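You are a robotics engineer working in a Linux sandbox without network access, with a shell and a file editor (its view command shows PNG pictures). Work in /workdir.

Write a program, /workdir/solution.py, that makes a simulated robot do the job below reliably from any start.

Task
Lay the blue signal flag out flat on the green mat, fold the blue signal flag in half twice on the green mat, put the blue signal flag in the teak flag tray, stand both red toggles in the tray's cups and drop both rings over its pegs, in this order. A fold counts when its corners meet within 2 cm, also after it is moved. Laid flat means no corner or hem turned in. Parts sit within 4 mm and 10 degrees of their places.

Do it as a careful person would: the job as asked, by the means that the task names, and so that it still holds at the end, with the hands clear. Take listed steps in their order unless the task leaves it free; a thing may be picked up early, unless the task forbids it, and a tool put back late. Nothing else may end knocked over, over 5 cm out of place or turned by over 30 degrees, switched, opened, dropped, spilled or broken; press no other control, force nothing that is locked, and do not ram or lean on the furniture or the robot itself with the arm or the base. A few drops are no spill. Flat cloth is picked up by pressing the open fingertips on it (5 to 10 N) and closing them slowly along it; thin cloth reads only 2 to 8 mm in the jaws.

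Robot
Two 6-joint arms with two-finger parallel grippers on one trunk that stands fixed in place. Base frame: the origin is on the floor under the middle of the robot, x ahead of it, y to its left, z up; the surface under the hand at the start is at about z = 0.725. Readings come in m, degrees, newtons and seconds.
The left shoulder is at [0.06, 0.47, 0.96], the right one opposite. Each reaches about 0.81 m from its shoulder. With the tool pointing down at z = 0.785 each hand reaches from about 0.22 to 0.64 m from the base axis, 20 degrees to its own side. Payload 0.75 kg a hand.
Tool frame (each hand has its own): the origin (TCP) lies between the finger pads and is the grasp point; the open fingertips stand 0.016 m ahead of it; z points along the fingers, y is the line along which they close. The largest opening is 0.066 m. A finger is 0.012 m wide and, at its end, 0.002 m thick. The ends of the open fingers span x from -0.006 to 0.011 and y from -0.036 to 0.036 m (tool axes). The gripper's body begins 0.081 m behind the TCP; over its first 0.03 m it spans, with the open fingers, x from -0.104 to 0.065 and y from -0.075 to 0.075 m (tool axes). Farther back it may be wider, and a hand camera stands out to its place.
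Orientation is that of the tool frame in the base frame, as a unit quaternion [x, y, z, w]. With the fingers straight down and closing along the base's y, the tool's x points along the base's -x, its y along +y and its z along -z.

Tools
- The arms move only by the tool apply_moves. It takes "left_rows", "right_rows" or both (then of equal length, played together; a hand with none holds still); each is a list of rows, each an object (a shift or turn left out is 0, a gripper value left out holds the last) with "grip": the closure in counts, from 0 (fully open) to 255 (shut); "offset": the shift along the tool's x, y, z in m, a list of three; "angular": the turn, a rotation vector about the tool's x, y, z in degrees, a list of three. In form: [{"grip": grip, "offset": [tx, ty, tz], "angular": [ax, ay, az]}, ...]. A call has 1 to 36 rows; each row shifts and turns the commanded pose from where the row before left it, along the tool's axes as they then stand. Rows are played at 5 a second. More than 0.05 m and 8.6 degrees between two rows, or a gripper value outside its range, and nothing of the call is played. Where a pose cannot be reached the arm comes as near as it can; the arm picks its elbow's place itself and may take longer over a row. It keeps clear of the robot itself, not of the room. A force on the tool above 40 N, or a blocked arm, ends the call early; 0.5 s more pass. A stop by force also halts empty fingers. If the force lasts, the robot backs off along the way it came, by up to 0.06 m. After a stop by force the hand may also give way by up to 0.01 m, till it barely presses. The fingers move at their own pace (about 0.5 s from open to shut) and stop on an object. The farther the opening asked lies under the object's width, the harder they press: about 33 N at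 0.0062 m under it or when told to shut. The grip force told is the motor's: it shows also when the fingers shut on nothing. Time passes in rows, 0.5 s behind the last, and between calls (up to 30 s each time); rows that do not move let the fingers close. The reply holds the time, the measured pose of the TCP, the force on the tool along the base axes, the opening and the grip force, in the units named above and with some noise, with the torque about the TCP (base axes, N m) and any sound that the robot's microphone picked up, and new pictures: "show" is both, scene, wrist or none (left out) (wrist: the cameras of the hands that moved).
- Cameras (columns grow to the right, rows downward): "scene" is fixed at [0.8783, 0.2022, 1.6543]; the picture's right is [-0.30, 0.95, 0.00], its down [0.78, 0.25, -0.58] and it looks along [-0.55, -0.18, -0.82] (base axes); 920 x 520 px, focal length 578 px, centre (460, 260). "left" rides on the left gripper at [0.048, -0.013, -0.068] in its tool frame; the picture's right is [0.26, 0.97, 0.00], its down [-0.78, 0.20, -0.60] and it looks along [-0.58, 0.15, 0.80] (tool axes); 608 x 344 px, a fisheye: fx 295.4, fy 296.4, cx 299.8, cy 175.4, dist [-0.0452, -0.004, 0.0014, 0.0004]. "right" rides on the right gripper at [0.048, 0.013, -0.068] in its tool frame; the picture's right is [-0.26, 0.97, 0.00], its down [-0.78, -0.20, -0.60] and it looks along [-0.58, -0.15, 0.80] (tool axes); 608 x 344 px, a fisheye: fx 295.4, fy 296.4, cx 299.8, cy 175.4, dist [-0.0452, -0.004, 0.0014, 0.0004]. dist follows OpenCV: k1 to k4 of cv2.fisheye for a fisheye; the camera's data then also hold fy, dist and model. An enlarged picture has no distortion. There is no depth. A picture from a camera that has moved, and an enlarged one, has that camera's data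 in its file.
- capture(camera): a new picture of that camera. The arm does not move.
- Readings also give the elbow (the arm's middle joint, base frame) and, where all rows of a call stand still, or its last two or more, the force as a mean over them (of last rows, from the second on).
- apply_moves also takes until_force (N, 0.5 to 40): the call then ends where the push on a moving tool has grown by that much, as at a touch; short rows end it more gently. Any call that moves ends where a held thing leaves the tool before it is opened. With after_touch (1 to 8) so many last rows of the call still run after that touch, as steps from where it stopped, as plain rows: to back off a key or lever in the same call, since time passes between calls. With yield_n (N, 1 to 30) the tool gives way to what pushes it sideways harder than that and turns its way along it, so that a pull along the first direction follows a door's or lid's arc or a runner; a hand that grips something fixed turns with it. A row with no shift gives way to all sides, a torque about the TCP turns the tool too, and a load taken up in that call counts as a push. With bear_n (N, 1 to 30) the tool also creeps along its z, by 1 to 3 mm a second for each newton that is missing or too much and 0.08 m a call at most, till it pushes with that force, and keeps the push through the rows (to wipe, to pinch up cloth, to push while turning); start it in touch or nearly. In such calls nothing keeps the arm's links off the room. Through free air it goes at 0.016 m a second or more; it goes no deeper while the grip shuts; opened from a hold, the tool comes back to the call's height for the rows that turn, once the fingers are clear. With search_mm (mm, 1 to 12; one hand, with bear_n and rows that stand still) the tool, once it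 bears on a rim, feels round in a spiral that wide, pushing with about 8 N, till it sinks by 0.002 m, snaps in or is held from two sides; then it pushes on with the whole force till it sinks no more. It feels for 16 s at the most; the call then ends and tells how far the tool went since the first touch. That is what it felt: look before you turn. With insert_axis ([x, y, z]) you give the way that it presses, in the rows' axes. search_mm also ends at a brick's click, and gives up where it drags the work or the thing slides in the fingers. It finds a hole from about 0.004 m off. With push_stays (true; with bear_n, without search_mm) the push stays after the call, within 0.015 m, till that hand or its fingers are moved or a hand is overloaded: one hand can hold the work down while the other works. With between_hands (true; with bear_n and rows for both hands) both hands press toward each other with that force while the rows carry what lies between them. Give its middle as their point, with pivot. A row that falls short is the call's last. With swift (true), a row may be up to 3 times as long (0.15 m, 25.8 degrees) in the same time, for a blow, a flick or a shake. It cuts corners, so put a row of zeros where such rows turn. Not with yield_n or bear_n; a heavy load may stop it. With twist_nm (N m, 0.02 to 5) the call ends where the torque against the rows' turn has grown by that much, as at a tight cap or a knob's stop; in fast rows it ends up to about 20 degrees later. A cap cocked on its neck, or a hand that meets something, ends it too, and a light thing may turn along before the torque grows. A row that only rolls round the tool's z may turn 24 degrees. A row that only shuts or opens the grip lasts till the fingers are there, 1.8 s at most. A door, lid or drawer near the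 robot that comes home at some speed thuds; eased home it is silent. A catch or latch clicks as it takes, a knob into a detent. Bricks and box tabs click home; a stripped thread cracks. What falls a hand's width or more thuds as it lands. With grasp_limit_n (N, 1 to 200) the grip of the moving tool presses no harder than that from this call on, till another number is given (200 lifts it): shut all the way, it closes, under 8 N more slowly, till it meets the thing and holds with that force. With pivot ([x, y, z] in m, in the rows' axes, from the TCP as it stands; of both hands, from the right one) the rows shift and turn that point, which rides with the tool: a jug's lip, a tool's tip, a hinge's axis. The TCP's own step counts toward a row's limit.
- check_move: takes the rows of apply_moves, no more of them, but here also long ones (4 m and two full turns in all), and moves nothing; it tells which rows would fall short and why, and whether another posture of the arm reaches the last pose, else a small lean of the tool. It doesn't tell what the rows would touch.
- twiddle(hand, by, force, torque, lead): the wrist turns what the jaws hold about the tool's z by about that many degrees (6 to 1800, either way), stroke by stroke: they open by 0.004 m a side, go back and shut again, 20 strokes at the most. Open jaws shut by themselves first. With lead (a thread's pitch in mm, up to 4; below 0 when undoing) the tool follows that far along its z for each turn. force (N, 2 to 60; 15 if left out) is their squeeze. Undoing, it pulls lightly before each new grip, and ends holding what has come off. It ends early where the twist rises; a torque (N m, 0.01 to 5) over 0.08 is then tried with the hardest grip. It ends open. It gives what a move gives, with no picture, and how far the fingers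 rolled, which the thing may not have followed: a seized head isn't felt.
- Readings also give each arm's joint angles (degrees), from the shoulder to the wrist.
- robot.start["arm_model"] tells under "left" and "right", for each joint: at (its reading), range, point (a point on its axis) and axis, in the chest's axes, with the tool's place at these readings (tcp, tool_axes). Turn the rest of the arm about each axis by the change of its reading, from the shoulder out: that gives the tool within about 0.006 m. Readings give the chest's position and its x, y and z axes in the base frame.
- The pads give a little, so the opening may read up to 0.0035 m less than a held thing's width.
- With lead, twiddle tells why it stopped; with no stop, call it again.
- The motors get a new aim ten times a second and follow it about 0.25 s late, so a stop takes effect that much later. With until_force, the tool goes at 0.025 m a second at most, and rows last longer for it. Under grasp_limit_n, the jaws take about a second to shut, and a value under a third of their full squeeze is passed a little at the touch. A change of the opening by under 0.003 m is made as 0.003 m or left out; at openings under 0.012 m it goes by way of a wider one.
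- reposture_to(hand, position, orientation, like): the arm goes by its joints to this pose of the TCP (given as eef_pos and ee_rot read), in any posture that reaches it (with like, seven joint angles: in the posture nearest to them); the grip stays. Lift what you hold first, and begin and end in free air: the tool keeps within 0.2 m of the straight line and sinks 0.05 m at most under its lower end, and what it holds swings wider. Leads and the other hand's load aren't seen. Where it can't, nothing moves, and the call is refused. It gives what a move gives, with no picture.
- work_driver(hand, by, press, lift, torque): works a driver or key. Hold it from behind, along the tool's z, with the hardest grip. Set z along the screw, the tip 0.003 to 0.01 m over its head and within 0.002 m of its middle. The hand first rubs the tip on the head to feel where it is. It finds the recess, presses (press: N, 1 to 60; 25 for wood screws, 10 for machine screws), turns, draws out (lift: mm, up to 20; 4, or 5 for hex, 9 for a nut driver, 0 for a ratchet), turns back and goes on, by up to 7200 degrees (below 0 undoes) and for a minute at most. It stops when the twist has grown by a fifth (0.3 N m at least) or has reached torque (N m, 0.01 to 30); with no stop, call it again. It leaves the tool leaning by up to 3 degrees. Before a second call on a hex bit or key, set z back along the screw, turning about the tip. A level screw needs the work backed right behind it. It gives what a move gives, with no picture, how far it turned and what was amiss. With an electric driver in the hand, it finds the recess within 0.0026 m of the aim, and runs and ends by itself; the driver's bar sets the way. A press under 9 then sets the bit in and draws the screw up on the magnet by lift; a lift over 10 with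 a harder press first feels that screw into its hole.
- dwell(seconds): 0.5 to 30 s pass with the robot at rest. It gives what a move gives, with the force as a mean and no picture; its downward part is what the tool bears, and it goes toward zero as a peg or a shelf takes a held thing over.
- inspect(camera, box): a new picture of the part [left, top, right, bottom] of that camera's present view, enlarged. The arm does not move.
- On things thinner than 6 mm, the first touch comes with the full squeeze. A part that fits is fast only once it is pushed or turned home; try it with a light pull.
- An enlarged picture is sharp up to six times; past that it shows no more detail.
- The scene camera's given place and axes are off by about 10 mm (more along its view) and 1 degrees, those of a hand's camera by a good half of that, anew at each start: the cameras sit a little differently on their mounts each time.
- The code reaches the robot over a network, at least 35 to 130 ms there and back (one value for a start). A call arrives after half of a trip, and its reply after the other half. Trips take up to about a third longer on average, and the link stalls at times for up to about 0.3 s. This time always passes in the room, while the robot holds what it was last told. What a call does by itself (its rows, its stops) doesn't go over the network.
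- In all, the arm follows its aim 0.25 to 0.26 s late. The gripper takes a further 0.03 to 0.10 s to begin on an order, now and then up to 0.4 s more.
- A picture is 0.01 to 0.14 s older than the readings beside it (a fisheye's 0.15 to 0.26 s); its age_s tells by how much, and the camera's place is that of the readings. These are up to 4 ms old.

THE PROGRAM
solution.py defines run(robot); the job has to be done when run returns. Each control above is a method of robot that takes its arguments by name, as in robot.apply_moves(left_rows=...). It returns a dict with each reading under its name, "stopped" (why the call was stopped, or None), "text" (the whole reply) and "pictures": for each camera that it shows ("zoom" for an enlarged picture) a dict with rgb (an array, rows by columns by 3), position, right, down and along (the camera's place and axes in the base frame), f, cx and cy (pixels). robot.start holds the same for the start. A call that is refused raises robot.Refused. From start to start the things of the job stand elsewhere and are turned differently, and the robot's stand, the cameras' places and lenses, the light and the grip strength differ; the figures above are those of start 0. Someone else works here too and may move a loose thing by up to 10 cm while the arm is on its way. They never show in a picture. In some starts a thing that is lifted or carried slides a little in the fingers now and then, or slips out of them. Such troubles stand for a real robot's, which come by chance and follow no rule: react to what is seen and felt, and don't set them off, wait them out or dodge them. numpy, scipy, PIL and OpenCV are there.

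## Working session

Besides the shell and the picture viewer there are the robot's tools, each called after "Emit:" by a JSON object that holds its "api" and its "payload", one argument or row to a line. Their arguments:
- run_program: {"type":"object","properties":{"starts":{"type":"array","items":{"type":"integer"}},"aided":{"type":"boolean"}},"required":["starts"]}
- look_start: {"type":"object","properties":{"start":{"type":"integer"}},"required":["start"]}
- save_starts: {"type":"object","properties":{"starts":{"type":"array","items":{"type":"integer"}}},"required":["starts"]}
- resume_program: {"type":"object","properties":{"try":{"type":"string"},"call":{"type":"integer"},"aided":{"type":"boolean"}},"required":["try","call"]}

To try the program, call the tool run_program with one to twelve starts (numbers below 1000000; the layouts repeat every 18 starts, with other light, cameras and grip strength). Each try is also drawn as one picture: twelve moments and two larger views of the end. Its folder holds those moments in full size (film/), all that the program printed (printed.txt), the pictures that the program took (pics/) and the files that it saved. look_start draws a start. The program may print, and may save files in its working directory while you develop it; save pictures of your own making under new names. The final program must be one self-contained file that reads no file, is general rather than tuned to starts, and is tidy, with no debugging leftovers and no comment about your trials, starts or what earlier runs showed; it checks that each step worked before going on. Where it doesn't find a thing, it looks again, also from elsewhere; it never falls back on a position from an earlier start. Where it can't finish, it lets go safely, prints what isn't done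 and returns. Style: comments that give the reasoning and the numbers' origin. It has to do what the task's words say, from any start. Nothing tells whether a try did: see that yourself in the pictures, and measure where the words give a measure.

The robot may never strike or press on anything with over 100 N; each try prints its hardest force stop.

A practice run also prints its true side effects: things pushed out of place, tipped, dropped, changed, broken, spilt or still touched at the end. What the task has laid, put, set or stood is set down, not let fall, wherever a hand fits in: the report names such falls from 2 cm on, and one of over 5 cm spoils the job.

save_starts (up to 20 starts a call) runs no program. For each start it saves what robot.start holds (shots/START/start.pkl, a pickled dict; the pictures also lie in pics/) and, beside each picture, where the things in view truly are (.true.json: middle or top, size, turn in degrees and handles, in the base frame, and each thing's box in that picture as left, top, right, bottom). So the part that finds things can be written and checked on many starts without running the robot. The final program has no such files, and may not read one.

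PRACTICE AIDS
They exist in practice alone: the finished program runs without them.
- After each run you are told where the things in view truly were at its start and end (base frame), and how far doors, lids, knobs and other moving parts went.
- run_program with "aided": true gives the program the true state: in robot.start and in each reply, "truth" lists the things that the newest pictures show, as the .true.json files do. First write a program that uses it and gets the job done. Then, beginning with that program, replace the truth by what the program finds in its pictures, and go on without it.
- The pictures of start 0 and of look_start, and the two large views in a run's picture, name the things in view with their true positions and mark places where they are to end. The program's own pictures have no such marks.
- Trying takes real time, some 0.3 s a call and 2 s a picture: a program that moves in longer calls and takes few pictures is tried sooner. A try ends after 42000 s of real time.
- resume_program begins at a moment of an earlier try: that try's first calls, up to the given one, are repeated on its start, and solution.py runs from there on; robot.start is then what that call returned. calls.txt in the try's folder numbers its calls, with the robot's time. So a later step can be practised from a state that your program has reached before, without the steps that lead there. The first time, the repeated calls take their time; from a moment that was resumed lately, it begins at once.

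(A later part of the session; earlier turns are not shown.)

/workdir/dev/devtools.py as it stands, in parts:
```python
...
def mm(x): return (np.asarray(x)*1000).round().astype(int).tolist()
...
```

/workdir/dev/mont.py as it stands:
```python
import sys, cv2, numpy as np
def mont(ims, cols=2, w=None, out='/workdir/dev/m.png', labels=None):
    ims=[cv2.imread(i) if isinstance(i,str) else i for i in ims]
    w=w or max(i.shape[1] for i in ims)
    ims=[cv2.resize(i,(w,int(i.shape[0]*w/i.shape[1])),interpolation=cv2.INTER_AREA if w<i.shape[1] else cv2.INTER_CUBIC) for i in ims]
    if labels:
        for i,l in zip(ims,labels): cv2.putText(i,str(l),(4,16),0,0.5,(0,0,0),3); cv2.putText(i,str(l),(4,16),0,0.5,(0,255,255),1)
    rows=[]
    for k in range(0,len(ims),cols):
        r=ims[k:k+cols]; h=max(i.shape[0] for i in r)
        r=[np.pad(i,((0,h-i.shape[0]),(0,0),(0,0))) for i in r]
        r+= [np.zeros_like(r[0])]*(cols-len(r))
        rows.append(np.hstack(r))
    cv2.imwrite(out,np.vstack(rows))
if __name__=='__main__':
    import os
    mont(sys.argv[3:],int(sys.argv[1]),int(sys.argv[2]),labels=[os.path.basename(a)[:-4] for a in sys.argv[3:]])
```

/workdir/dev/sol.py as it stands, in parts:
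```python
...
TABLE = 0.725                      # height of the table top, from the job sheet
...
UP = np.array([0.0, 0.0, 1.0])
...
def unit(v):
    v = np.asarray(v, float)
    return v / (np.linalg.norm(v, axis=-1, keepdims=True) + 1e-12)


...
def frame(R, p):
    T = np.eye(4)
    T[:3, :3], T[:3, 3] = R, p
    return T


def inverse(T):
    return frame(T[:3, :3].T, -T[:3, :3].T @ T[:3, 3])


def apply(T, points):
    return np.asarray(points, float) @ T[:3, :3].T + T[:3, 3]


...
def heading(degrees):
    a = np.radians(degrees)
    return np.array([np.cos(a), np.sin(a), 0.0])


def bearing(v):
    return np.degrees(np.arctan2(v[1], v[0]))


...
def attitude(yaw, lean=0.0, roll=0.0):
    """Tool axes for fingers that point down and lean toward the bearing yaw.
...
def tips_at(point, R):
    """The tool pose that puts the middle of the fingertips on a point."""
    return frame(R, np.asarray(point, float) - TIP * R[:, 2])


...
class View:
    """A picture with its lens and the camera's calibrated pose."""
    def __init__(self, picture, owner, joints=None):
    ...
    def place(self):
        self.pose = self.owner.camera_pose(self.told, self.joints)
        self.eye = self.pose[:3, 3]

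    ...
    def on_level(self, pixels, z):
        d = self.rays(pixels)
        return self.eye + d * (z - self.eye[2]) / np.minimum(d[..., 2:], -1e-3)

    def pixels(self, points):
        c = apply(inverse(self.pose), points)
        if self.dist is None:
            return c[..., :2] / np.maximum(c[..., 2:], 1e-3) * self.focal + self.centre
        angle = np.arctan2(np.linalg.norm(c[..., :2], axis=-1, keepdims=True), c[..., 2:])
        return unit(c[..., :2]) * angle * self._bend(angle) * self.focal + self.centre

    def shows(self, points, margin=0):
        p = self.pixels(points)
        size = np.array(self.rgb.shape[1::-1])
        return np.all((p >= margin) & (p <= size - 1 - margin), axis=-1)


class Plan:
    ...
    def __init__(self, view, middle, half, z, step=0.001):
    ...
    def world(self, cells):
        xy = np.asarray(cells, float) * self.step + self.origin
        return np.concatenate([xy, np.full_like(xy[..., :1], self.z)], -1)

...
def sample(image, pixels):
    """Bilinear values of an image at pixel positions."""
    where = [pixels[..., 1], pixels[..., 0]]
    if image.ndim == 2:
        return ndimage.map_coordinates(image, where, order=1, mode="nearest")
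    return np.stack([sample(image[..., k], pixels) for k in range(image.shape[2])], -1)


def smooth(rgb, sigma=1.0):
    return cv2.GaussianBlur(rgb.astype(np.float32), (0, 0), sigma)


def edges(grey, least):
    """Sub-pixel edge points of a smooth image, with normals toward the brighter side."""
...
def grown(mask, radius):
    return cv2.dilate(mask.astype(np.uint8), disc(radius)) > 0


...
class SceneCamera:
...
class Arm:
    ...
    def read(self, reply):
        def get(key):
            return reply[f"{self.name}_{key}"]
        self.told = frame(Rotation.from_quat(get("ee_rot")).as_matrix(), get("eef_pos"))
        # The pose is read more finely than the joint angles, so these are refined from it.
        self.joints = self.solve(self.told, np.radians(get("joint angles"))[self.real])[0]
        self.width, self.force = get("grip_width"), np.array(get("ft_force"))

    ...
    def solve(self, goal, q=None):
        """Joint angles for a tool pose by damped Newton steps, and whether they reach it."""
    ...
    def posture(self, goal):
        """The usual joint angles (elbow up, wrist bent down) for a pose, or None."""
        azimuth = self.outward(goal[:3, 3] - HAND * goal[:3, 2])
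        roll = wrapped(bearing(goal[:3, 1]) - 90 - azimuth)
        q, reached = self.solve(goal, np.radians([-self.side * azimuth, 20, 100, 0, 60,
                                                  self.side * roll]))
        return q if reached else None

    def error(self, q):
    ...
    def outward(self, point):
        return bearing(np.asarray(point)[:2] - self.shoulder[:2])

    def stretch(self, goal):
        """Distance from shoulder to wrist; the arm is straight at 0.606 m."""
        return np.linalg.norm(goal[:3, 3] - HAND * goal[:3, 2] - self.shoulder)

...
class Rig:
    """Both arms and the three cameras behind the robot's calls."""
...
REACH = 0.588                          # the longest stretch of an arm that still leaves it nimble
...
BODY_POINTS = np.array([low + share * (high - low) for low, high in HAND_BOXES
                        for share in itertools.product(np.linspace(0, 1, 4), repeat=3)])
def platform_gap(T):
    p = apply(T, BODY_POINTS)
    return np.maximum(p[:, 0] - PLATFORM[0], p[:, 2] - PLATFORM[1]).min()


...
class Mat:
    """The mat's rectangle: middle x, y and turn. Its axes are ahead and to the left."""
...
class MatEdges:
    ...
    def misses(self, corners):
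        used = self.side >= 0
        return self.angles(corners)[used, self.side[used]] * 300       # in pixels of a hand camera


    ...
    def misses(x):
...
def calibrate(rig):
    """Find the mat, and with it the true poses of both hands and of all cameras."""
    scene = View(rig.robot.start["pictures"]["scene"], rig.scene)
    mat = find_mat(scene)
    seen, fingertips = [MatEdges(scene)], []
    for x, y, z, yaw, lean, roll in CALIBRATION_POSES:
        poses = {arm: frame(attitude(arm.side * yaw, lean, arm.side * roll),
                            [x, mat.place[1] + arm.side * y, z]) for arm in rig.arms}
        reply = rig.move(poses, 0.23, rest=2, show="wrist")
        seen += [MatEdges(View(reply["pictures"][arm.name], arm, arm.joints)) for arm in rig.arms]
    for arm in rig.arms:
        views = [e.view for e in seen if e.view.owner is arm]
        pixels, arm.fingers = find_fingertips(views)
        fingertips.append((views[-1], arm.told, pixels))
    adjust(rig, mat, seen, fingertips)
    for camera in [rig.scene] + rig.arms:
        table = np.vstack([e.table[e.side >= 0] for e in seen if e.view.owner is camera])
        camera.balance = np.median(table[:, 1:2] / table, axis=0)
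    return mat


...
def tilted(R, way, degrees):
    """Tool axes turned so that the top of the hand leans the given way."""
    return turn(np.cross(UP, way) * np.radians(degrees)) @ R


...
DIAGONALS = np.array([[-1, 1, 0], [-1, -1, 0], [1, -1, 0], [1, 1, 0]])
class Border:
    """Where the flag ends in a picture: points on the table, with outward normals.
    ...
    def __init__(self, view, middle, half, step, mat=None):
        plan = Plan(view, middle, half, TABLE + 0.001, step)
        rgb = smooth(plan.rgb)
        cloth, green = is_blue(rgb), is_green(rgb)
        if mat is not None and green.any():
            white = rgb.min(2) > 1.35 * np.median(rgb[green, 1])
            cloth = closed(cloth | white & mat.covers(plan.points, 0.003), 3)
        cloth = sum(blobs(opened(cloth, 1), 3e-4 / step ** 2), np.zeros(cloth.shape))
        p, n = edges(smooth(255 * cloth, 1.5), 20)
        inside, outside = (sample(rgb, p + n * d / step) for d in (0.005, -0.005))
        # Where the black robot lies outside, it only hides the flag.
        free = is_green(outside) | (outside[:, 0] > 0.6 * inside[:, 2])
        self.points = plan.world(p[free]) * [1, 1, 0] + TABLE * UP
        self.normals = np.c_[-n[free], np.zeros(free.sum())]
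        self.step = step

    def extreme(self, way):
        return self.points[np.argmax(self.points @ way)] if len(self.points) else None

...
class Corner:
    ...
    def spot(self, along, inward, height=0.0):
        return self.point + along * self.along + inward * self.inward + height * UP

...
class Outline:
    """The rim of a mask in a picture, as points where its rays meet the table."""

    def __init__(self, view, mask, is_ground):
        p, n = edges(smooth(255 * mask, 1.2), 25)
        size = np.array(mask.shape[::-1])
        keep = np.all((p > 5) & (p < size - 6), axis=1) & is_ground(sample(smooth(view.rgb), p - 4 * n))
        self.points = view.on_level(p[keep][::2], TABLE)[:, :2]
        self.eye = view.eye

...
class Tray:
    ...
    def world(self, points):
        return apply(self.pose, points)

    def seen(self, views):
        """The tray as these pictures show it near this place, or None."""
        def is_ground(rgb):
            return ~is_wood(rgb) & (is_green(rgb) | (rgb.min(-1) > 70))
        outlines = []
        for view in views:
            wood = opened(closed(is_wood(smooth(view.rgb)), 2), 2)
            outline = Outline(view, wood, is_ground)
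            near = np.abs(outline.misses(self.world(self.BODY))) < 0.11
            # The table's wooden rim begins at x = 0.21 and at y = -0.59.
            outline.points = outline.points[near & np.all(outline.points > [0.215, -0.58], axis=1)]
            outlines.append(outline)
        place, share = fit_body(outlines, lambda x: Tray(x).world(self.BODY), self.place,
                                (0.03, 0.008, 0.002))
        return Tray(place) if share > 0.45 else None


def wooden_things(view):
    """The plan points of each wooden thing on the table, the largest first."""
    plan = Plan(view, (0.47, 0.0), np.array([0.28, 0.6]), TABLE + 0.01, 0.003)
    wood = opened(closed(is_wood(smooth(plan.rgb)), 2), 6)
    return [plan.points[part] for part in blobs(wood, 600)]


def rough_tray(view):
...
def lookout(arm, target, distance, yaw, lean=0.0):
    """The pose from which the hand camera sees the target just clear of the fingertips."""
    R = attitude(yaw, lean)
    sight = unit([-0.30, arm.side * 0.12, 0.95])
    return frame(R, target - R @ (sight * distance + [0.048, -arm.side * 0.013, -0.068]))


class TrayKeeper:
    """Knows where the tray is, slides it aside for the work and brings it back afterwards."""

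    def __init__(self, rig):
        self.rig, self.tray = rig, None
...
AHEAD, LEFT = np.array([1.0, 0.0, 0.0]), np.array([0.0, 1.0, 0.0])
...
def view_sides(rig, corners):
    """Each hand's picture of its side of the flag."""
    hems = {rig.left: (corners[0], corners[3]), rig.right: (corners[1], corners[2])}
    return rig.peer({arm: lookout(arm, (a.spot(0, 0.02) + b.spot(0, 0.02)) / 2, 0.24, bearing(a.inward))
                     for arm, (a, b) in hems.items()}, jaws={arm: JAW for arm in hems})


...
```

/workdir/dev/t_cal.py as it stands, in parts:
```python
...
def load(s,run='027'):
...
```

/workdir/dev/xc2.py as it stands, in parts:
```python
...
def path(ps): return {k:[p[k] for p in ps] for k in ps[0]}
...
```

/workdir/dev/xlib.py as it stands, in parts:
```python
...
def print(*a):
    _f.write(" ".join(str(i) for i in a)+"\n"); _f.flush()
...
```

View /workdir/dev/m.png

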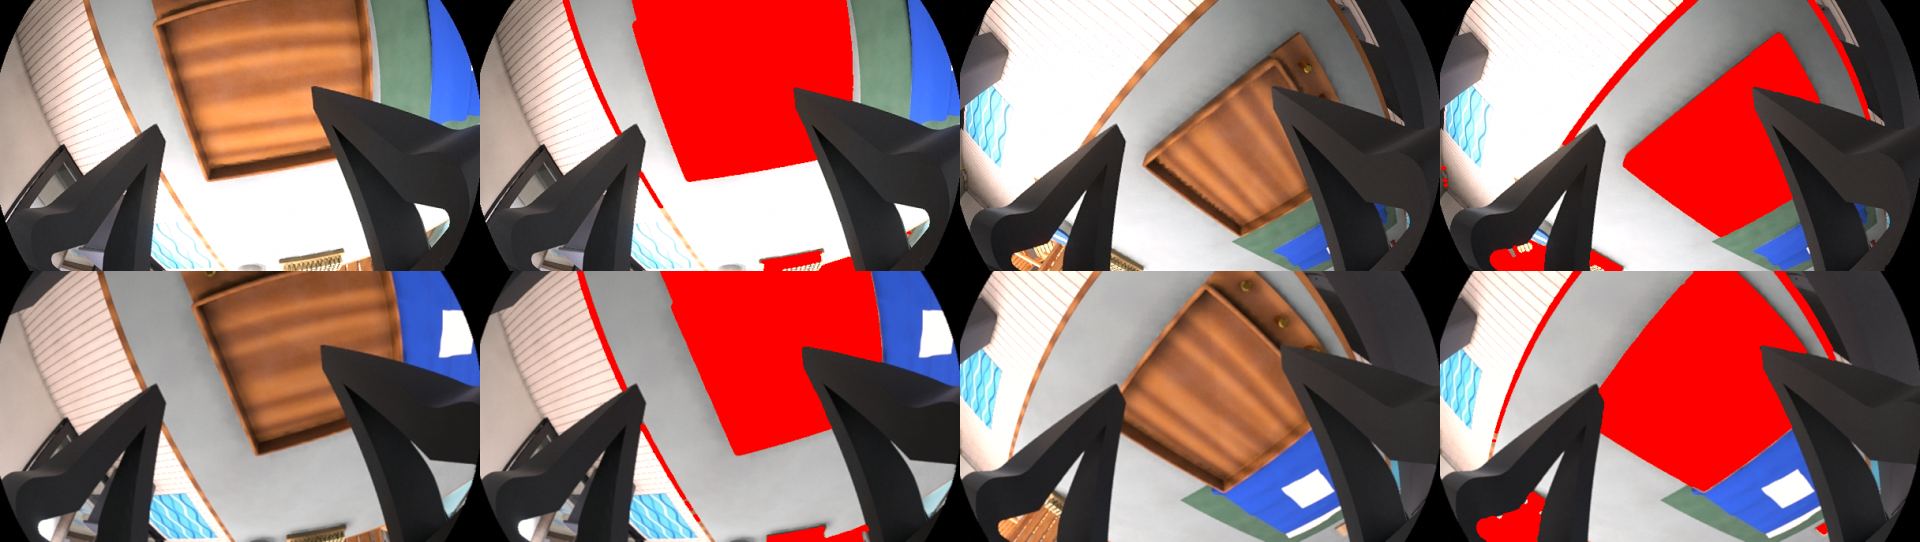

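```bash
cd /workdir; python3 dev/t_cal.py 228 218 230 | grep -v '^     [1-9][0-9] '; head -12 runs/027_start228/calls.txt; head -10 runs/027_start222/calls.txt
```

```text
228 [413.1 108.1  10.9]
  left [ 0.3  0.7 -0.9 -1.9  2.5 -4.2] [-0.3  0.5  0.1] [-6.5  4.2  7.6]
     1  -0.5( 16)  -0.3( 62)  -0.6( 91)  -0.2(107) [33.  4. 99.  6. 92. 22.]
     2             -1.0( 44)   0.1(124)   0.3( 36) [ 33.   1. 135.  21.  36.  38.]
     3   2.1( 12)   0.6( 63)  -0.2( 57)  -0.1( 40) [ 38.  -5. 146. -14.  18.  11.]
     5  -0.1( 16)  -0.2( 54)   0.0( 71)   0.1( 78) [ 27.  20. 105.  -0.  55. -98.]
     6  -1.4( 17)   0.0( 48)   0.3(109)   0.1( 47) [ 26.  17.  87.  -6.  89. -67.]
     8   3.3( 16)   0.6( 19)  -0.0( 95)  -0.0( 54) [  -5.    8.  115.   17.   48. -129.]
     9   1.0( 14)   0.7( 38)  -0.0( 95)  -0.2(  4) [-13.   0. 137.  15.  54. -89.]
  right [ 0.5  0.1 -0.3  0.2 -0.7  1.2] [ 0.1 -0.6  0.4] [ 1.5 -3.5  0.6]
     1  -0.3( 86)  -0.7( 14)  -0.4( 37)   0.2(102) [ 53.  34.  53.  10. 104.  44.]
     2   0.4(117)   1.3( 49)  -0.5( 32)  -0.1( 55) [ 58.  25. 100.  11.  43.  71.]
     3   0.1( 62)   0.6( 54)              0.1( 71) [ 63.  22. 111. -23.  35.  40.]
     5  -0.1( 80)  -0.0( 76)  -3.5( 34)  -1.0( 67) [ 47.  43.  65.   0.  73. -78.]
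     6  -0.1(116)  -0.5( 53)  -2.2( 55)   0.0( 45) [ 46.  49.  33.  -1. 112. -48.]
     8  -0.9( 36)   0.5( 49)  -0.3( 47)   0.1( 23) [ 26.  14. 105.   8.  45. -93.]
     9  -1.4( 23)   1.6( 40)   2.2( 23)   0.4(  5) [ 30.   4. 130.  19.  45. -49.]
218 [416.2  57.3   9.3]
  left [-1.7 -0.4  0.8  3.1 -0.  -1. ] [-0.  -0.3 -0.2] [-2.8  1.8  6.7]
     1  -1.0( 17)   0.0( 58)  -0.4( 92)  -0.3(103) [39.  9. 92.  7. 93. 28.]
     2             -1.1( 49)  -0.2(112)   0.4( 50) [ 41.   6. 128.  19.  37.  48.]
     3             -0.4( 64)   0.1( 70)  -0.5( 58) [ 46.   0. 140. -20.  21.  24.]
     5   2.9( 16)   0.7( 75)   0.1( 67)   0.9( 77) [ 33.  25.  98.  -0.  58. -92.]
     6   2.8( 16)   0.8( 58)  -0.3(118)   0.5( 49) [ 31.  22.  81.  -4.  91. -62.]
     8  -2.2( 10)  -1.2( 62)   0.3( 74)   0.4( 32) [   3.    7.  115.   15.   46. -121.]
     9             -1.6( 46)   0.4( 95)            [ -3.  -2. 138.  17.  51. -80.]
  right [-0.7  0.1 -0.4  2.8 -0.3 -3.4] [ 0.3 -0.5  0.1] [-3.7  1.2 -8.3]
     1  -0.7( 23)  -0.2( 64)   0.7( 31)   0.3(100) [50. 25. 68. 10. 99. 40.]
     2  -0.3( 26)   2.2( 50)  -2.7( 55)   0.0( 52) [ 54.  18. 110.  13.  40.  66.]
     3   0.3( 16)   1.3( 49)  -5.3(  9)   0.2( 58) [ 59.  14. 121. -23.  30.  38.]
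     5  -0.2( 43)   0.3( 62)  -1.4( 43)  -0.3( 80) [ 44.  36.  77.   0.  67. -81.]
     6  -0.5( 22)   0.4( 41)   0.2( 66)   0.0( 59) [ 42.  37.  56.  -1. 102. -52.]
     8             -0.0( 15)  -0.7( 47)   0.3( 45) [  20.   11.  110.   10.   45. -101.]
     9  -0.7( 23)   1.3( 33)  -3.3( 30)            [ 21.   1. 134.  20.  46. -58.]
230 [464.  -92.6   9. ]
  left [ 0.4  0.2  0.  -1.7  1.1  1.4] [-0.3  0.  -0.3] [-0.1  7.  13. ]
     1             -0.8( 61)   0.1( 81)  -0.2(100) [50. 25. 67. 10. 99. 40.]
     2             -1.6( 36)  -0.0(120)  -0.0( 49) [ 54.  18. 110.  13.  40.  66.]
     3   3.6(  4)  -0.7( 55)  -0.3( 82)   0.0( 46) [ 59.  14. 120. -23.  30.  38.]
     5   2.0(  6)   0.4( 66)   0.0(103)   0.4( 87) [ 44.  37.  76.  -0.  68. -81.]
     6   0.6(  6)  -0.2( 24)   0.0( 90)   0.3( 74) [ 42.  37.  56.  -1. 102. -52.]
     8   2.4(  8)   0.1( 16)   0.3(102)   0.8( 58) [  21.   11.  110.   10.   45. -100.]
     9  -0.2(  6)  -0.1( 39)   0.3(107)  -0.7( 41) [ 21.   1. 134.  20.  46. -58.]
  right [ 1.1  0.3 -0.1 -2.4 -0.8  0.6] [-0.2 -0.1  0.6] [ 5.8  7.2 -3.9]
     1   0.8( 15)  -0.2( 58)   1.3( 19)  -0.1(111) [39.  9. 92.  7. 93. 29.]
     2             -2.1( 44)   1.3( 47)   0.2( 75) [ 41.   6. 129.  20.  36.  46.]
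     3             -1.2( 45)   0.6( 30)  -0.3( 56) [ 46.   1. 140. -19.  21.  22.]
     5   0.6(  4)  -0.1( 93)   3.0( 45)  -0.0( 90) [ 32.  24.  99.   0.  58. -92.]
     6   0.6( 20)   0.1( 47)   0.9( 64)  -0.4( 60) [ 31.  22.  81.  -4.  91. -62.]
     8   1.4(  8)  -0.8( 32)  -0.5( 59)   0.6( 48) [   3.    7.  115.   15.   47. -121.]
     9   1.3( 17)  -2.1( 29)  -0.6( 50)   0.1( 29) [ -4.  -1. 138.  17.  51. -81.]
1 1.7 s apply_moves
2 4.0 s apply_moves
3 7.1 s apply_moves
4 10.7 s apply_moves
5 12.9 s apply_moves
6 15.2 s apply_moves
7 17.9 s apply_moves
8 22.6 s capture
9 22.8 s capture
10 25.7 s apply_moves
11 28.4 s apply_moves
12 29.5 s apply_moves
1 1.7 s apply_moves
2 3.9 s apply_moves
3 6.9 s apply_moves
4 10.4 s apply_moves
5 12.5 s apply_moves
6 14.7 s apply_moves
7 17.4 s apply_moves
8 21.2 s capture
9 21.4 s capture
10 24.3 s apply_moves
```

```bash
cd /workdir; cat > /tmp/t.py <<'E'
import sys,pickle,json,glob; sys.path.insert(0,'/workdir/dev'); from carve import *
import sol
from mont import mont
ims=[]
of=sol.fit_body
def fb(o,b,g,s):
    r=of(o,b,g,s); print('   fit',np.round(g,3),np.round(r[0],3),r[1],[len(x.points) for x in o]); 
    im=np.zeros((500,600,3),np.uint8)
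    for x in o:
        m=x.misses(b(r[0]))
        for p,e in zip(x.points,m): cv2.circle(im,(int(-p[1]*700+50),int(600-p[0]*700)),1,(0,255,0) if abs(e)<0.004 else (0,0,255))
    ims.append(im); return r
sol.fit_body=fb
s=228
V=[v for v in pickle.load(open(f'runs/027_start{s}/views.pkl','rb')) if v[0]=='tray']
d=pickle.load(open(f'dev/cal/{s}.pkl','rb')); cam=SceneCamera(); cam.mount=d['scene']; cam.balance=d['bal'][0]
f=sorted(glob.glob(f'runs/027_start{s}/pics/*_scene.json'))[2]; p=json.load(open(f)); p['rgb']=cv2.imread(f[:-4]+'png')[...,::-1]
for v in [View(p,cam)]+[mk(x[1]) for x in V]:
    print([len(t)*9e-6 for t in wooden_things(v)]); print(rough_tray(v))
ims.append(p['rgb'][...,::-1].copy())
mont(ims,4,480)
E
python3 /tmp/t.py
```

```text
[0.077049, 0.018342]
   fit [ 0.41  -0.281 -0.048] [ 0.407 -0.277 -0.052] 0.42857142857142855 [476]
None
[0.058824]
   fit [ 0.432 -0.274 -0.059] [ 0.407 -0.273 -0.046] 0.5314285714285715 [525]
<sol.Tray object at 0x7f3c210eb4d0>
[0.061074]
   fit [ 0.417 -0.26  -0.048] [ 0.42  -0.318 -0.481] 0.1152542372881356 [590]
None
```

View /workdir/dev/m.png

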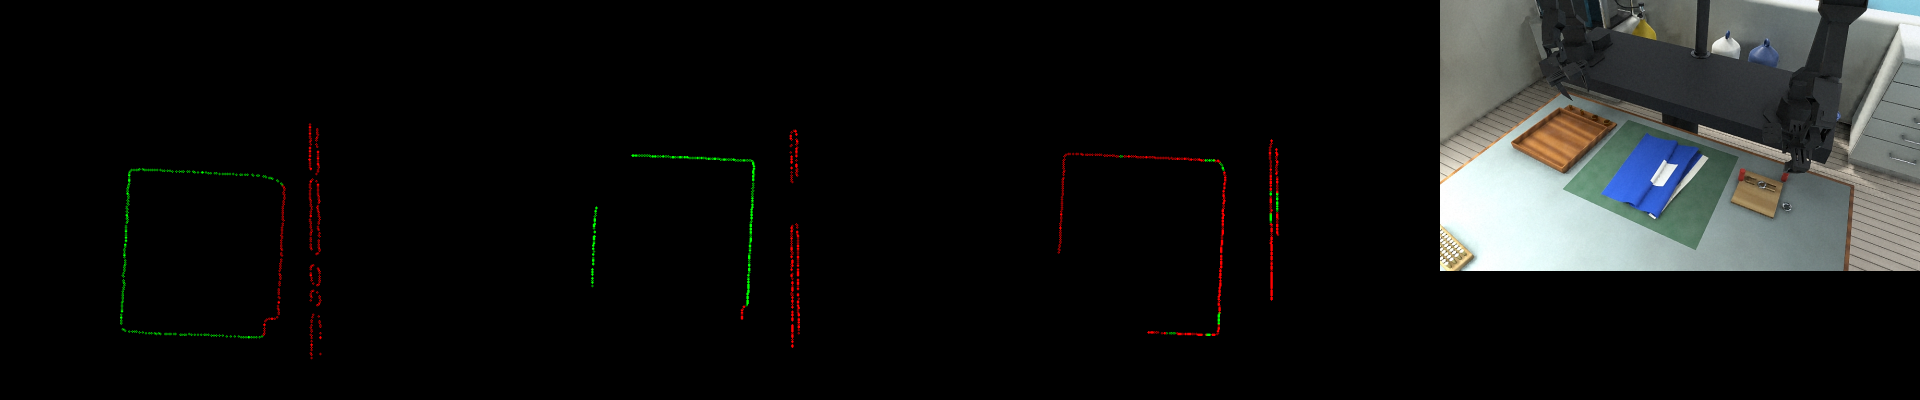

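```bash
cd /workdir; python3 dev/mont.py 3 640 runs/027_start216/s05_sidesl.jpg runs/027_start216/*farl.jpg runs/027_start217/*farl.jpg runs/027_start221/*farl.jpg runs/027_start224/s*_farl.jpg runs/027_start218/*1arcl.jpg | head
```

```text
(no output)
```

View /workdir/dev/m.png

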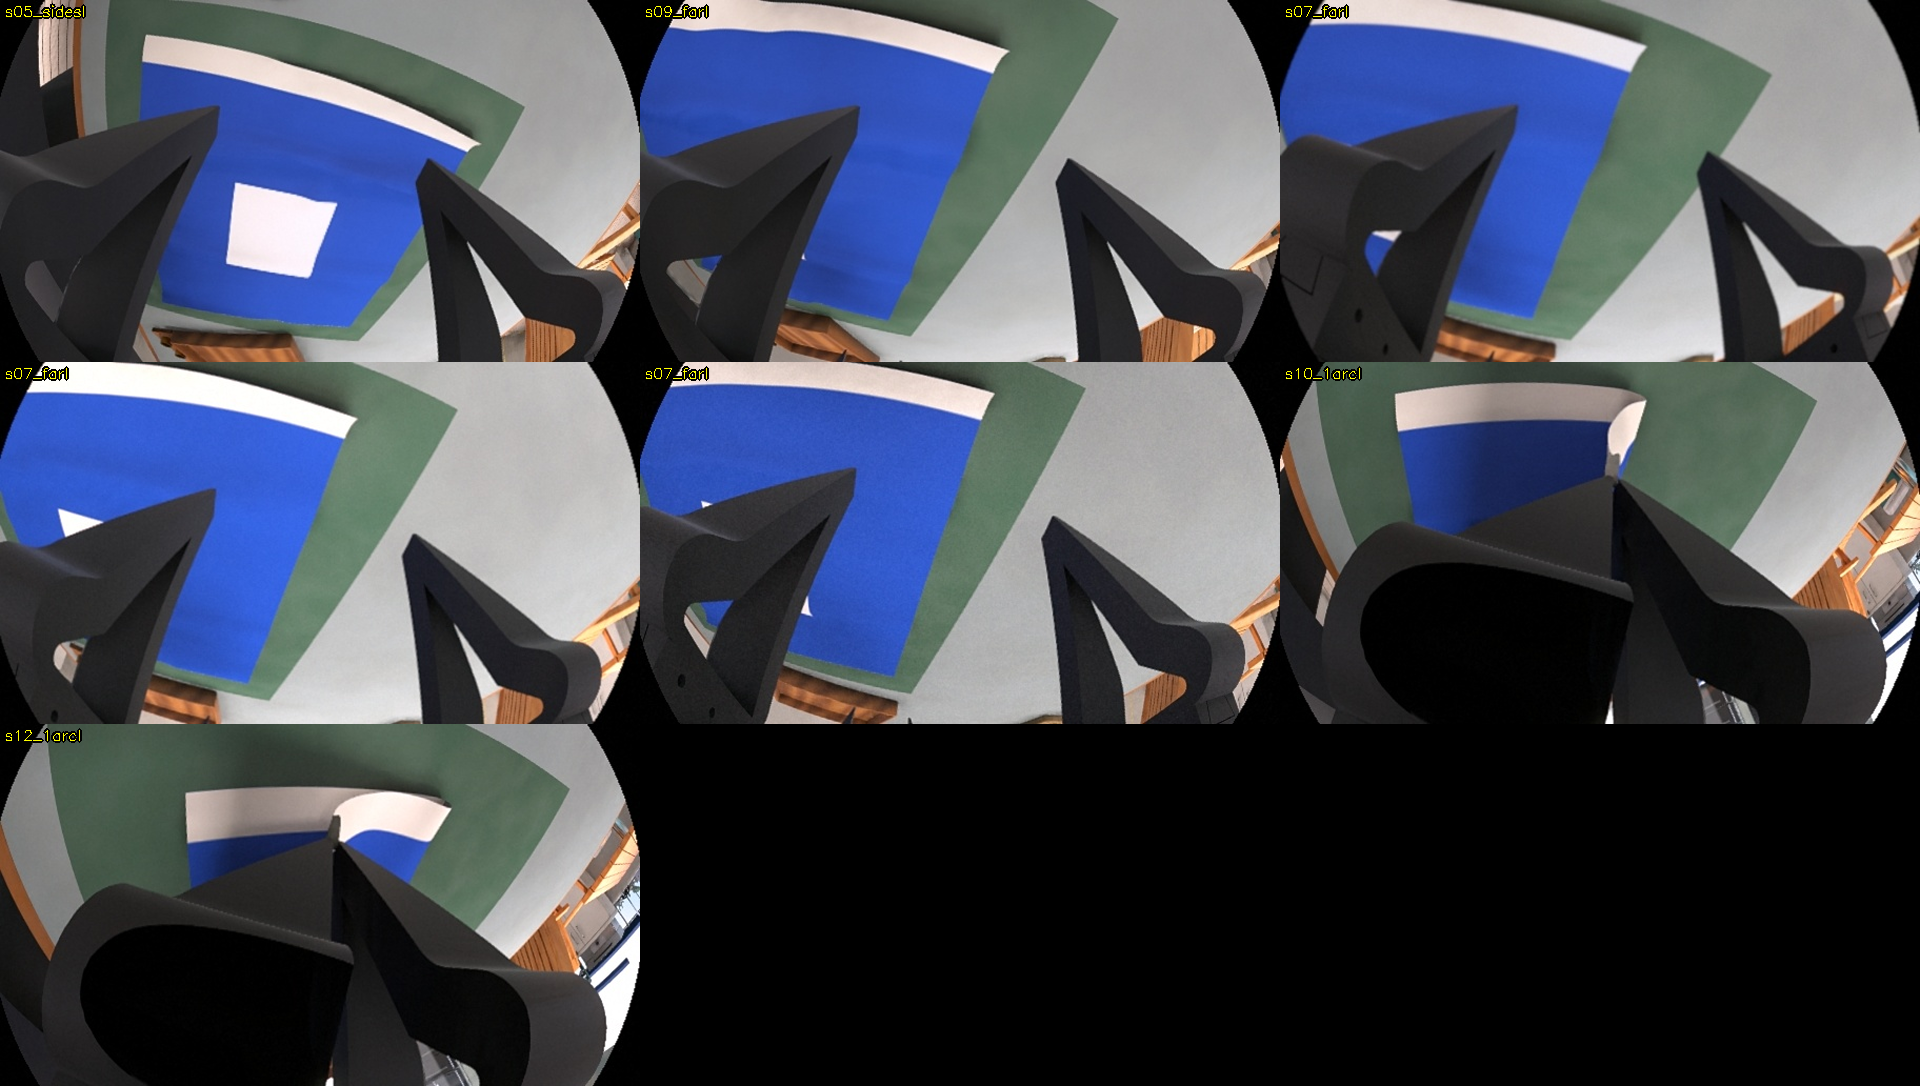

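```bash
cd /workdir; cat > /tmp/t.py <<'E'
import sys,pickle,json,glob; sys.path.insert(0,'/workdir/dev'); from carve import *
np.set_printoptions(suppress=True,linewidth=200,precision=0)
class R: pass
rb=R(); rb.start=pickle.load(open('shots/0/start.pkl','rb')); rig=Rig(rb)
a=rig.left; a.limits=a.limits.copy(); a.limits[5]=[-7,7]
for y in (0.13,0.17,0.24):
  for name,seq in (('cam far->near',[(0.555,0.004,180,35),(0.52,0.07,150,45),(0.46,0.12,110,60),(0.42,0.125,90,60),(0.34,0.09,45,45),(0.30,0.04,15,28),(0.285,0.008,5,20)]),):
    q=np.radians([25,30,80,0,60,190]); print(y,name)
    for x,z,psi,lam in seq:
        T=tips_at([x,y,TABLE+z],tilted(attitude(psi),-LEFT,-lam)); q,ok=a.solve(T,q)
        print('   ',x,psi,lam,ok,np.degrees(q),round(a.stretch(T),3),'low %.0f'%((apply(T,BODY_POINTS)[:,2].min()-TABLE)*1000),'plat %.0f'%(platform_gap(T)*1000))
E
python3 /tmp/t.py
```

```text
0.13 cam far->near
    0.555 180 35 True [ 24.  58.  64.  43.  51. 178.] 0.543 low 34 plat 265
    0.52 150 45 True [ 22.  46.  81.  58.  50. 134.] 0.497 low 77 plat 232
    0.46 110 60 True [ 21.  35. 101.  82.  55.  72.] 0.428 low 78 plat 199
    0.42 90 60 True [ 23.  30. 111.  86.  53.  47.] 0.391 low 85 plat 164
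    0.34 45 45 True [ 34.  22. 124.  83.  36.   7.] 0.337 low 100 plat 86
    0.3 15 28 True [ 45.  24. 123.  60.  23.   6.] 0.338 low 82 plat 52
    0.285 5 20 True [ 50.  29. 121.  41.  20.  17.] 0.349 low 66 plat 40
0.17 cam far->near
    0.555 180 35 True [ 20.  56.  70.  44.  51. 172.] 0.528 low 34 plat 265
    0.52 150 45 True [ 18.  44.  85.  58.  52. 129.] 0.483 low 77 plat 232
    0.46 110 60 True [ 16.  34. 105.  79.  58.  69.] 0.416 low 78 plat 199
    0.42 90 60 True [ 17.  28. 114.  83.  56.  44.] 0.377 low 85 plat 164
    0.34 45 45 True [ 28.  20. 128.  81.  39.   3.] 0.316 low 100 plat 86
    0.3 15 28 True [ 40.  21. 129.  65.  24.  -5.] 0.312 low 82 plat 52
    0.285 5 20 True [ 45.  26. 127.  50.  18.   4.] 0.32 low 66 plat 40
0.24 cam far->near
    0.555 180 35 True [ 12.  52.  77.  45.  52. 163.] 0.509 low 34 plat 265
    0.52 150 45 True [ 10.  41.  90.  57.  56. 123.] 0.467 low 77 plat 232
    0.46 110 60 True [  6.  32. 108.  74.  64.  65.] 0.402 low 78 plat 199
    0.42 90 60 True [  7.  27. 118.  76.  62.  41.] 0.363 low 85 plat 164
    0.34 45 45 True [ 15.  17. 134.  75.  45.  -3.] 0.291 low 100 plat 86
    0.3 15 28 True [ 28.  18. 138.  68.  27. -19.] 0.272 low 82 plat 52
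    0.285 5 20 True [ 35.  22. 137.  62.  19. -19.] 0.275 low 66 plat 40
```

```bash
cd /workdir; cat > /tmp/t.py <<'E'
import sys,pickle,json,glob; sys.path.insert(0,'/workdir/dev'); from carve import *
class R: pass
rb=R(); rb.start=pickle.load(open('shots/216/start.pkl','rb')); rig=Rig(rb); d=pickle.load(open('dev/cal/216.pkl','rb'))
a=rig.left; v=View(rb.start['pictures']['left'],a,a.joints); cam=inverse(a.told)@v.told; F=grown(d['fingers'][0],6)
res=[]
for dist in (0.24,0.28):
 for dy in (-30,-20,-10,0,10):
  for inset in (0.02,0.05,0.08):
   for dx in (-0.04,0,0.04):
    for lean in (0,-10):
     T=lookout(a,np.array([0.42+dx,0.17-inset,TABLE]),dist,-90+dy,lean); v.pose=T@cam; out=[]
     for x in (0.27,0.57):
        P=np.linspace([x,0.185,TABLE],[x,-0.015,TABLE],41); p=v.pixels(P).round().astype(int); ok=v.shows(P,8)
        ok&=~F[np.clip(p[:,1],0,343),np.clip(p[:,0],0,607)]; out.append(np.argmin(np.r_[ok,False])*5-15)
     mid=v.pixels(np.linspace([0.27,0.17,TABLE],[0.57,0.17,TABLE],9))[:,1].min()
     if mid>20: res.append((min(out),out,dist,dy,inset,dx,lean,int(mid),round(a.stretch(T),3)))
for r in sorted(res,reverse=True)[:14]: print(r)
E
python3 /tmp/t.py
```

```text
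(np.int64(90), [np.int64(90), np.int64(190)], 0.28, 0, 0.02, 0.04, 0, 32, np.float64(0.501))
(np.int64(85), [np.int64(85), np.int64(110)], 0.28, -10, 0.05, 0.04, 0, 27, np.float64(0.522))
(np.int64(85), [np.int64(85), np.int64(105)], 0.28, -10, 0.05, 0.04, -10, 27, np.float64(0.557))
(np.int64(80), [np.int64(80), np.int64(125)], 0.28, -10, 0.05, 0, 0, 27, np.float64(0.493))
(np.int64(75), [np.int64(75), np.int64(125)], 0.28, -10, 0.05, 0, -10, 27, np.float64(0.531))
(np.int64(70), [np.int64(70), np.int64(145)], 0.28, -10, 0.05, -0.04, 0, 27, np.float64(0.465))
(np.int64(70), [np.int64(70), np.int64(140)], 0.28, -10, 0.05, -0.04, -10, 27, np.float64(0.507))
(np.int64(65), [np.int64(90), np.int64(65)], 0.28, 0, 0.02, 0.04, -10, 32, np.float64(0.543))
(np.int64(65), [np.int64(80), np.int64(65)], 0.24, 0, 0.02, 0, 0, 30, np.float64(0.471))
(np.int64(65), [np.int64(75), np.int64(65)], 0.28, 0, 0.02, 0, 0, 35, np.float64(0.471))
(np.int64(65), [np.int64(75), np.int64(65)], 0.28, 0, 0.02, 0, -10, 34, np.float64(0.516))
(np.int64(65), [np.int64(75), np.int64(65)], 0.24, 0, 0.02, 0, -10, 29, np.float64(0.512))
(np.int64(60), [np.int64(60), np.int64(75)], 0.28, 0, 0.02, -0.04, 0, 39, np.float64(0.443))
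(np.int64(60), [np.int64(60), np.int64(75)], 0.28, 0, 0.02, -0.04, -10, 39, np.float64(0.491))
```

```bash
cd /workdir; cp -r src /tmp/src_027; rm dev/cal/232.pkl; python3 - <<'E'
def sub(p,a,b):
    s=open(p).read(); assert a in s,(p,a); open(p,'w').write(s.replace(a,b))
# calibration poses stay clear of the straight arm
sub('src/30_calib.py',"""        poses = {arm: frame(attitude(arm.side * yaw, lean, arm.side * roll),
                            [x, mat.place[1] + arm.side * y, z]) for arm in rig.arms}
""","""        # Where the mat lies on the other arm's side, a hand does not follow it all the way.
        poses = {arm: frame(attitude(arm.side * yaw, lean, arm.side * roll),
                            [x, arm.side * (y + max(arm.side * mat.place[1], -0.03)), z]) for arm in rig.arms}
""")
sub('src/45_flag_sight.py',"""            white = rgb.min(2) > 1.35 * np.median(rgb[green, 1])
""","""            white = ~green & (rgb.min(2) > 0.95 * np.median(rgb[green, 1]))
""")
sub('src/20_arm.py',"""        q, reached = self.solve(goal, np.radians([-self.side * azimuth, 20, 100, 0, 60,
                                                  self.side * roll]))
        return q if reached else None
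""","""        for guess in (roll, roll - 360 * np.sign(roll)):
            q, reached = self.solve(goal, np.radians([-self.side * azimuth, 20, 100, 0, 60,
                                                      self.side * np.clip(guess, -170, 170)]))
            if reached and q[4] > 0:
                return q
        return None
""")
sub('src/46_tray_sight.py','''    def __init__(self, view, mask, is_ground):
        p, n = edges(smooth(255 * mask, 1.2), 25)
        size = np.array(mask.shape[::-1])
        keep = np.all((p > 5) & (p < size - 6), axis=1) & is_ground(sample(smooth(view.rgb), p - 4 * n))
        self.points = view.on_level(p[keep][::2], TABLE)[:, :2]
''','''    def __init__(self, view, mask, is_ground, depth=0.0):
        """Only those rims count behind which the mask goes on for the given depth."""
        p, n = edges(smooth(255 * mask, 1.2), 25)
        size = np.array(mask.shape[::-1])
        keep = np.all((p > 5) & (p < size - 6), axis=1) & is_ground(sample(smooth(view.rgb), p - 4 * n))
        points = view.on_level(p, TABLE)
        if depth:
            along = unit(view.on_level(p + n[:, ::-1] * [-1, 1], TABLE) - points)
            keep &= sample(mask * 1.0, view.pixels(points + depth * np.cross(UP, along))) > 0.5
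        self.points = points[keep][::2, :2]
''')
sub('src/46_tray_sight.py','''            outline = Outline(view, wood, is_ground)
            near = np.abs(outline.misses(self.world(self.BODY))) < 0.11
            # The table's wooden rim begins at x = 0.21 and at y = -0.59.
            outline.points = outline.points[near & np.all(outline.points > [0.215, -0.58], axis=1)]
''','''            # The table has a wooden rim too, but that is narrower than 35 mm.
            outline = Outline(view, wood, is_ground, 0.035)
            outline.points = outline.points[np.abs(outline.misses(self.world(self.BODY))) < 0.11]
''')
sub('src/50_tray.py','''    R = attitude(yaw, lean)
    sight = unit([-0.30, arm.side * 0.12, 0.95])
    return frame(R, target - R @ (sight * distance + [0.048, -arm.side * 0.013, -0.068]))
''','''    sight = unit([-0.30, arm.side * 0.12, 0.95])
    for tilt in range(0, 40, 3):
        R = tilted(attitude(yaw, lean), -heading(arm.outward(target)), tilt)
        T = frame(R, target - R @ (sight * distance + [0.048, -arm.side * 0.013, -0.068]))
        if arm.stretch(T) < REACH - 0.02:
            break
    return T
''')
sub('src/60_flag.py','''lookout(arm, (a.spot(0, 0.02) + b.spot(0, 0.02)) / 2, 0.24, bearing(a.inward))
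''','''lookout(arm, (a.spot(0.02, 0.05) + b.spot(0, 0.05)) / 2, 0.28, -arm.side * 100)
''')
E
python3 dev/build.py; python3 /tmp/t2.py 2>/dev/null; cat > /tmp/t.py <<'E'
import sys,pickle,json,glob; sys.path.insert(0,'/workdir/dev'); from carve import *
import sol
of=sol.fit_body
def fb(o,b,g,s):
    r=of(o,b,g,s); print(np.round(r[0]*1000),round(r[1],2),[len(x.points) for x in o],end=' | '); return r
sol.fit_body=fb
for s in (228,232,222,219,223,230):
  V=[v for v in pickle.load(open(f'runs/027_start{s}/views.pkl','rb')) if v[0]=='tray']
  for x in V: rough_tray(mk(x[1]))
  print()
  V=[v for v in pickle.load(open(f'runs/027_start{s}/views.pkl','rb')) if v[0]=='sides']
  if V and s!=232:
    mat=Mat(*pickle.load(open(f'dev/cal/{s}.pkl','rb'))['mat'])
    for x in V[::2]:
        b=Border(mk(x[1]),np.array([0.41,mat.place[1]+0.13,0]),np.array([0.24,0.16]),0.001,mat); C=np.array(x[2][0]['own_corners'])[:,:2]+x[3]
        print('    ',((b.extreme(DIAGONALS[0])[:2]-C[0])*1000).round(),((b.extreme(DIAGONALS[3])[:2]-C[3])*1000).round())
E
python3 /tmp/t.py
```

```text
[ 407. -273.  -46.] 0.97 [285] | [ 407. -271.  -44.] 0.91 [340] | 
[ 366. -240.  109.] 1.0 [232] | [ 388. -343.  134.] 0.81 [324] | [ 388. -343.  133.] 0.82 [328] | [ 367. -242.   92.] 0.98 [199] | [ 368. -244.  101.] 0.94 [262] | 
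[ 408. -349. -304.] 0.9 [261] | [ 404. -448. -307.] 0.87 [261] | [ 404. -449. -300.] 0.88 [266] | [ 408. -347. -329.] 0.94 [213] | 
     [ 0. -2.] [1. 2.]
     [ 1. -0.] [ 9. -4.]
     [ 1. -1.] [ 7. -4.]
     [ 1. -1.] [ 6. -2.]
     [ 2. -1.] [ 6. -3.]
[ 358. -430. -195.] 0.73 [270] | [ 393. -434. -175.] 0.7 [268] | [ 392. -434. -182.] 0.67 [273] | [ 364. -431. -244.] 0.78 [272] | 
     [-0. -4.] [1. 3.]
     [-0. -2.] [ 7. -3.]
     [-2. -3.] [ 7. -2.]
     [-0. -3.] [ 5. -1.]
     [-0. -2.] [ 4. -1.]
[ 440. -218.  351.] 0.94 [317] | [ 439. -335.  349.] 0.94 [321] | [ 439. -335.  351.] 0.94 [328] | [ 435. -220.  360.] 0.94 [319] | 
[ 467. -417.  326.] 0.93 [290] | [ 468. -437.  330.] 0.9 [301] | 
```

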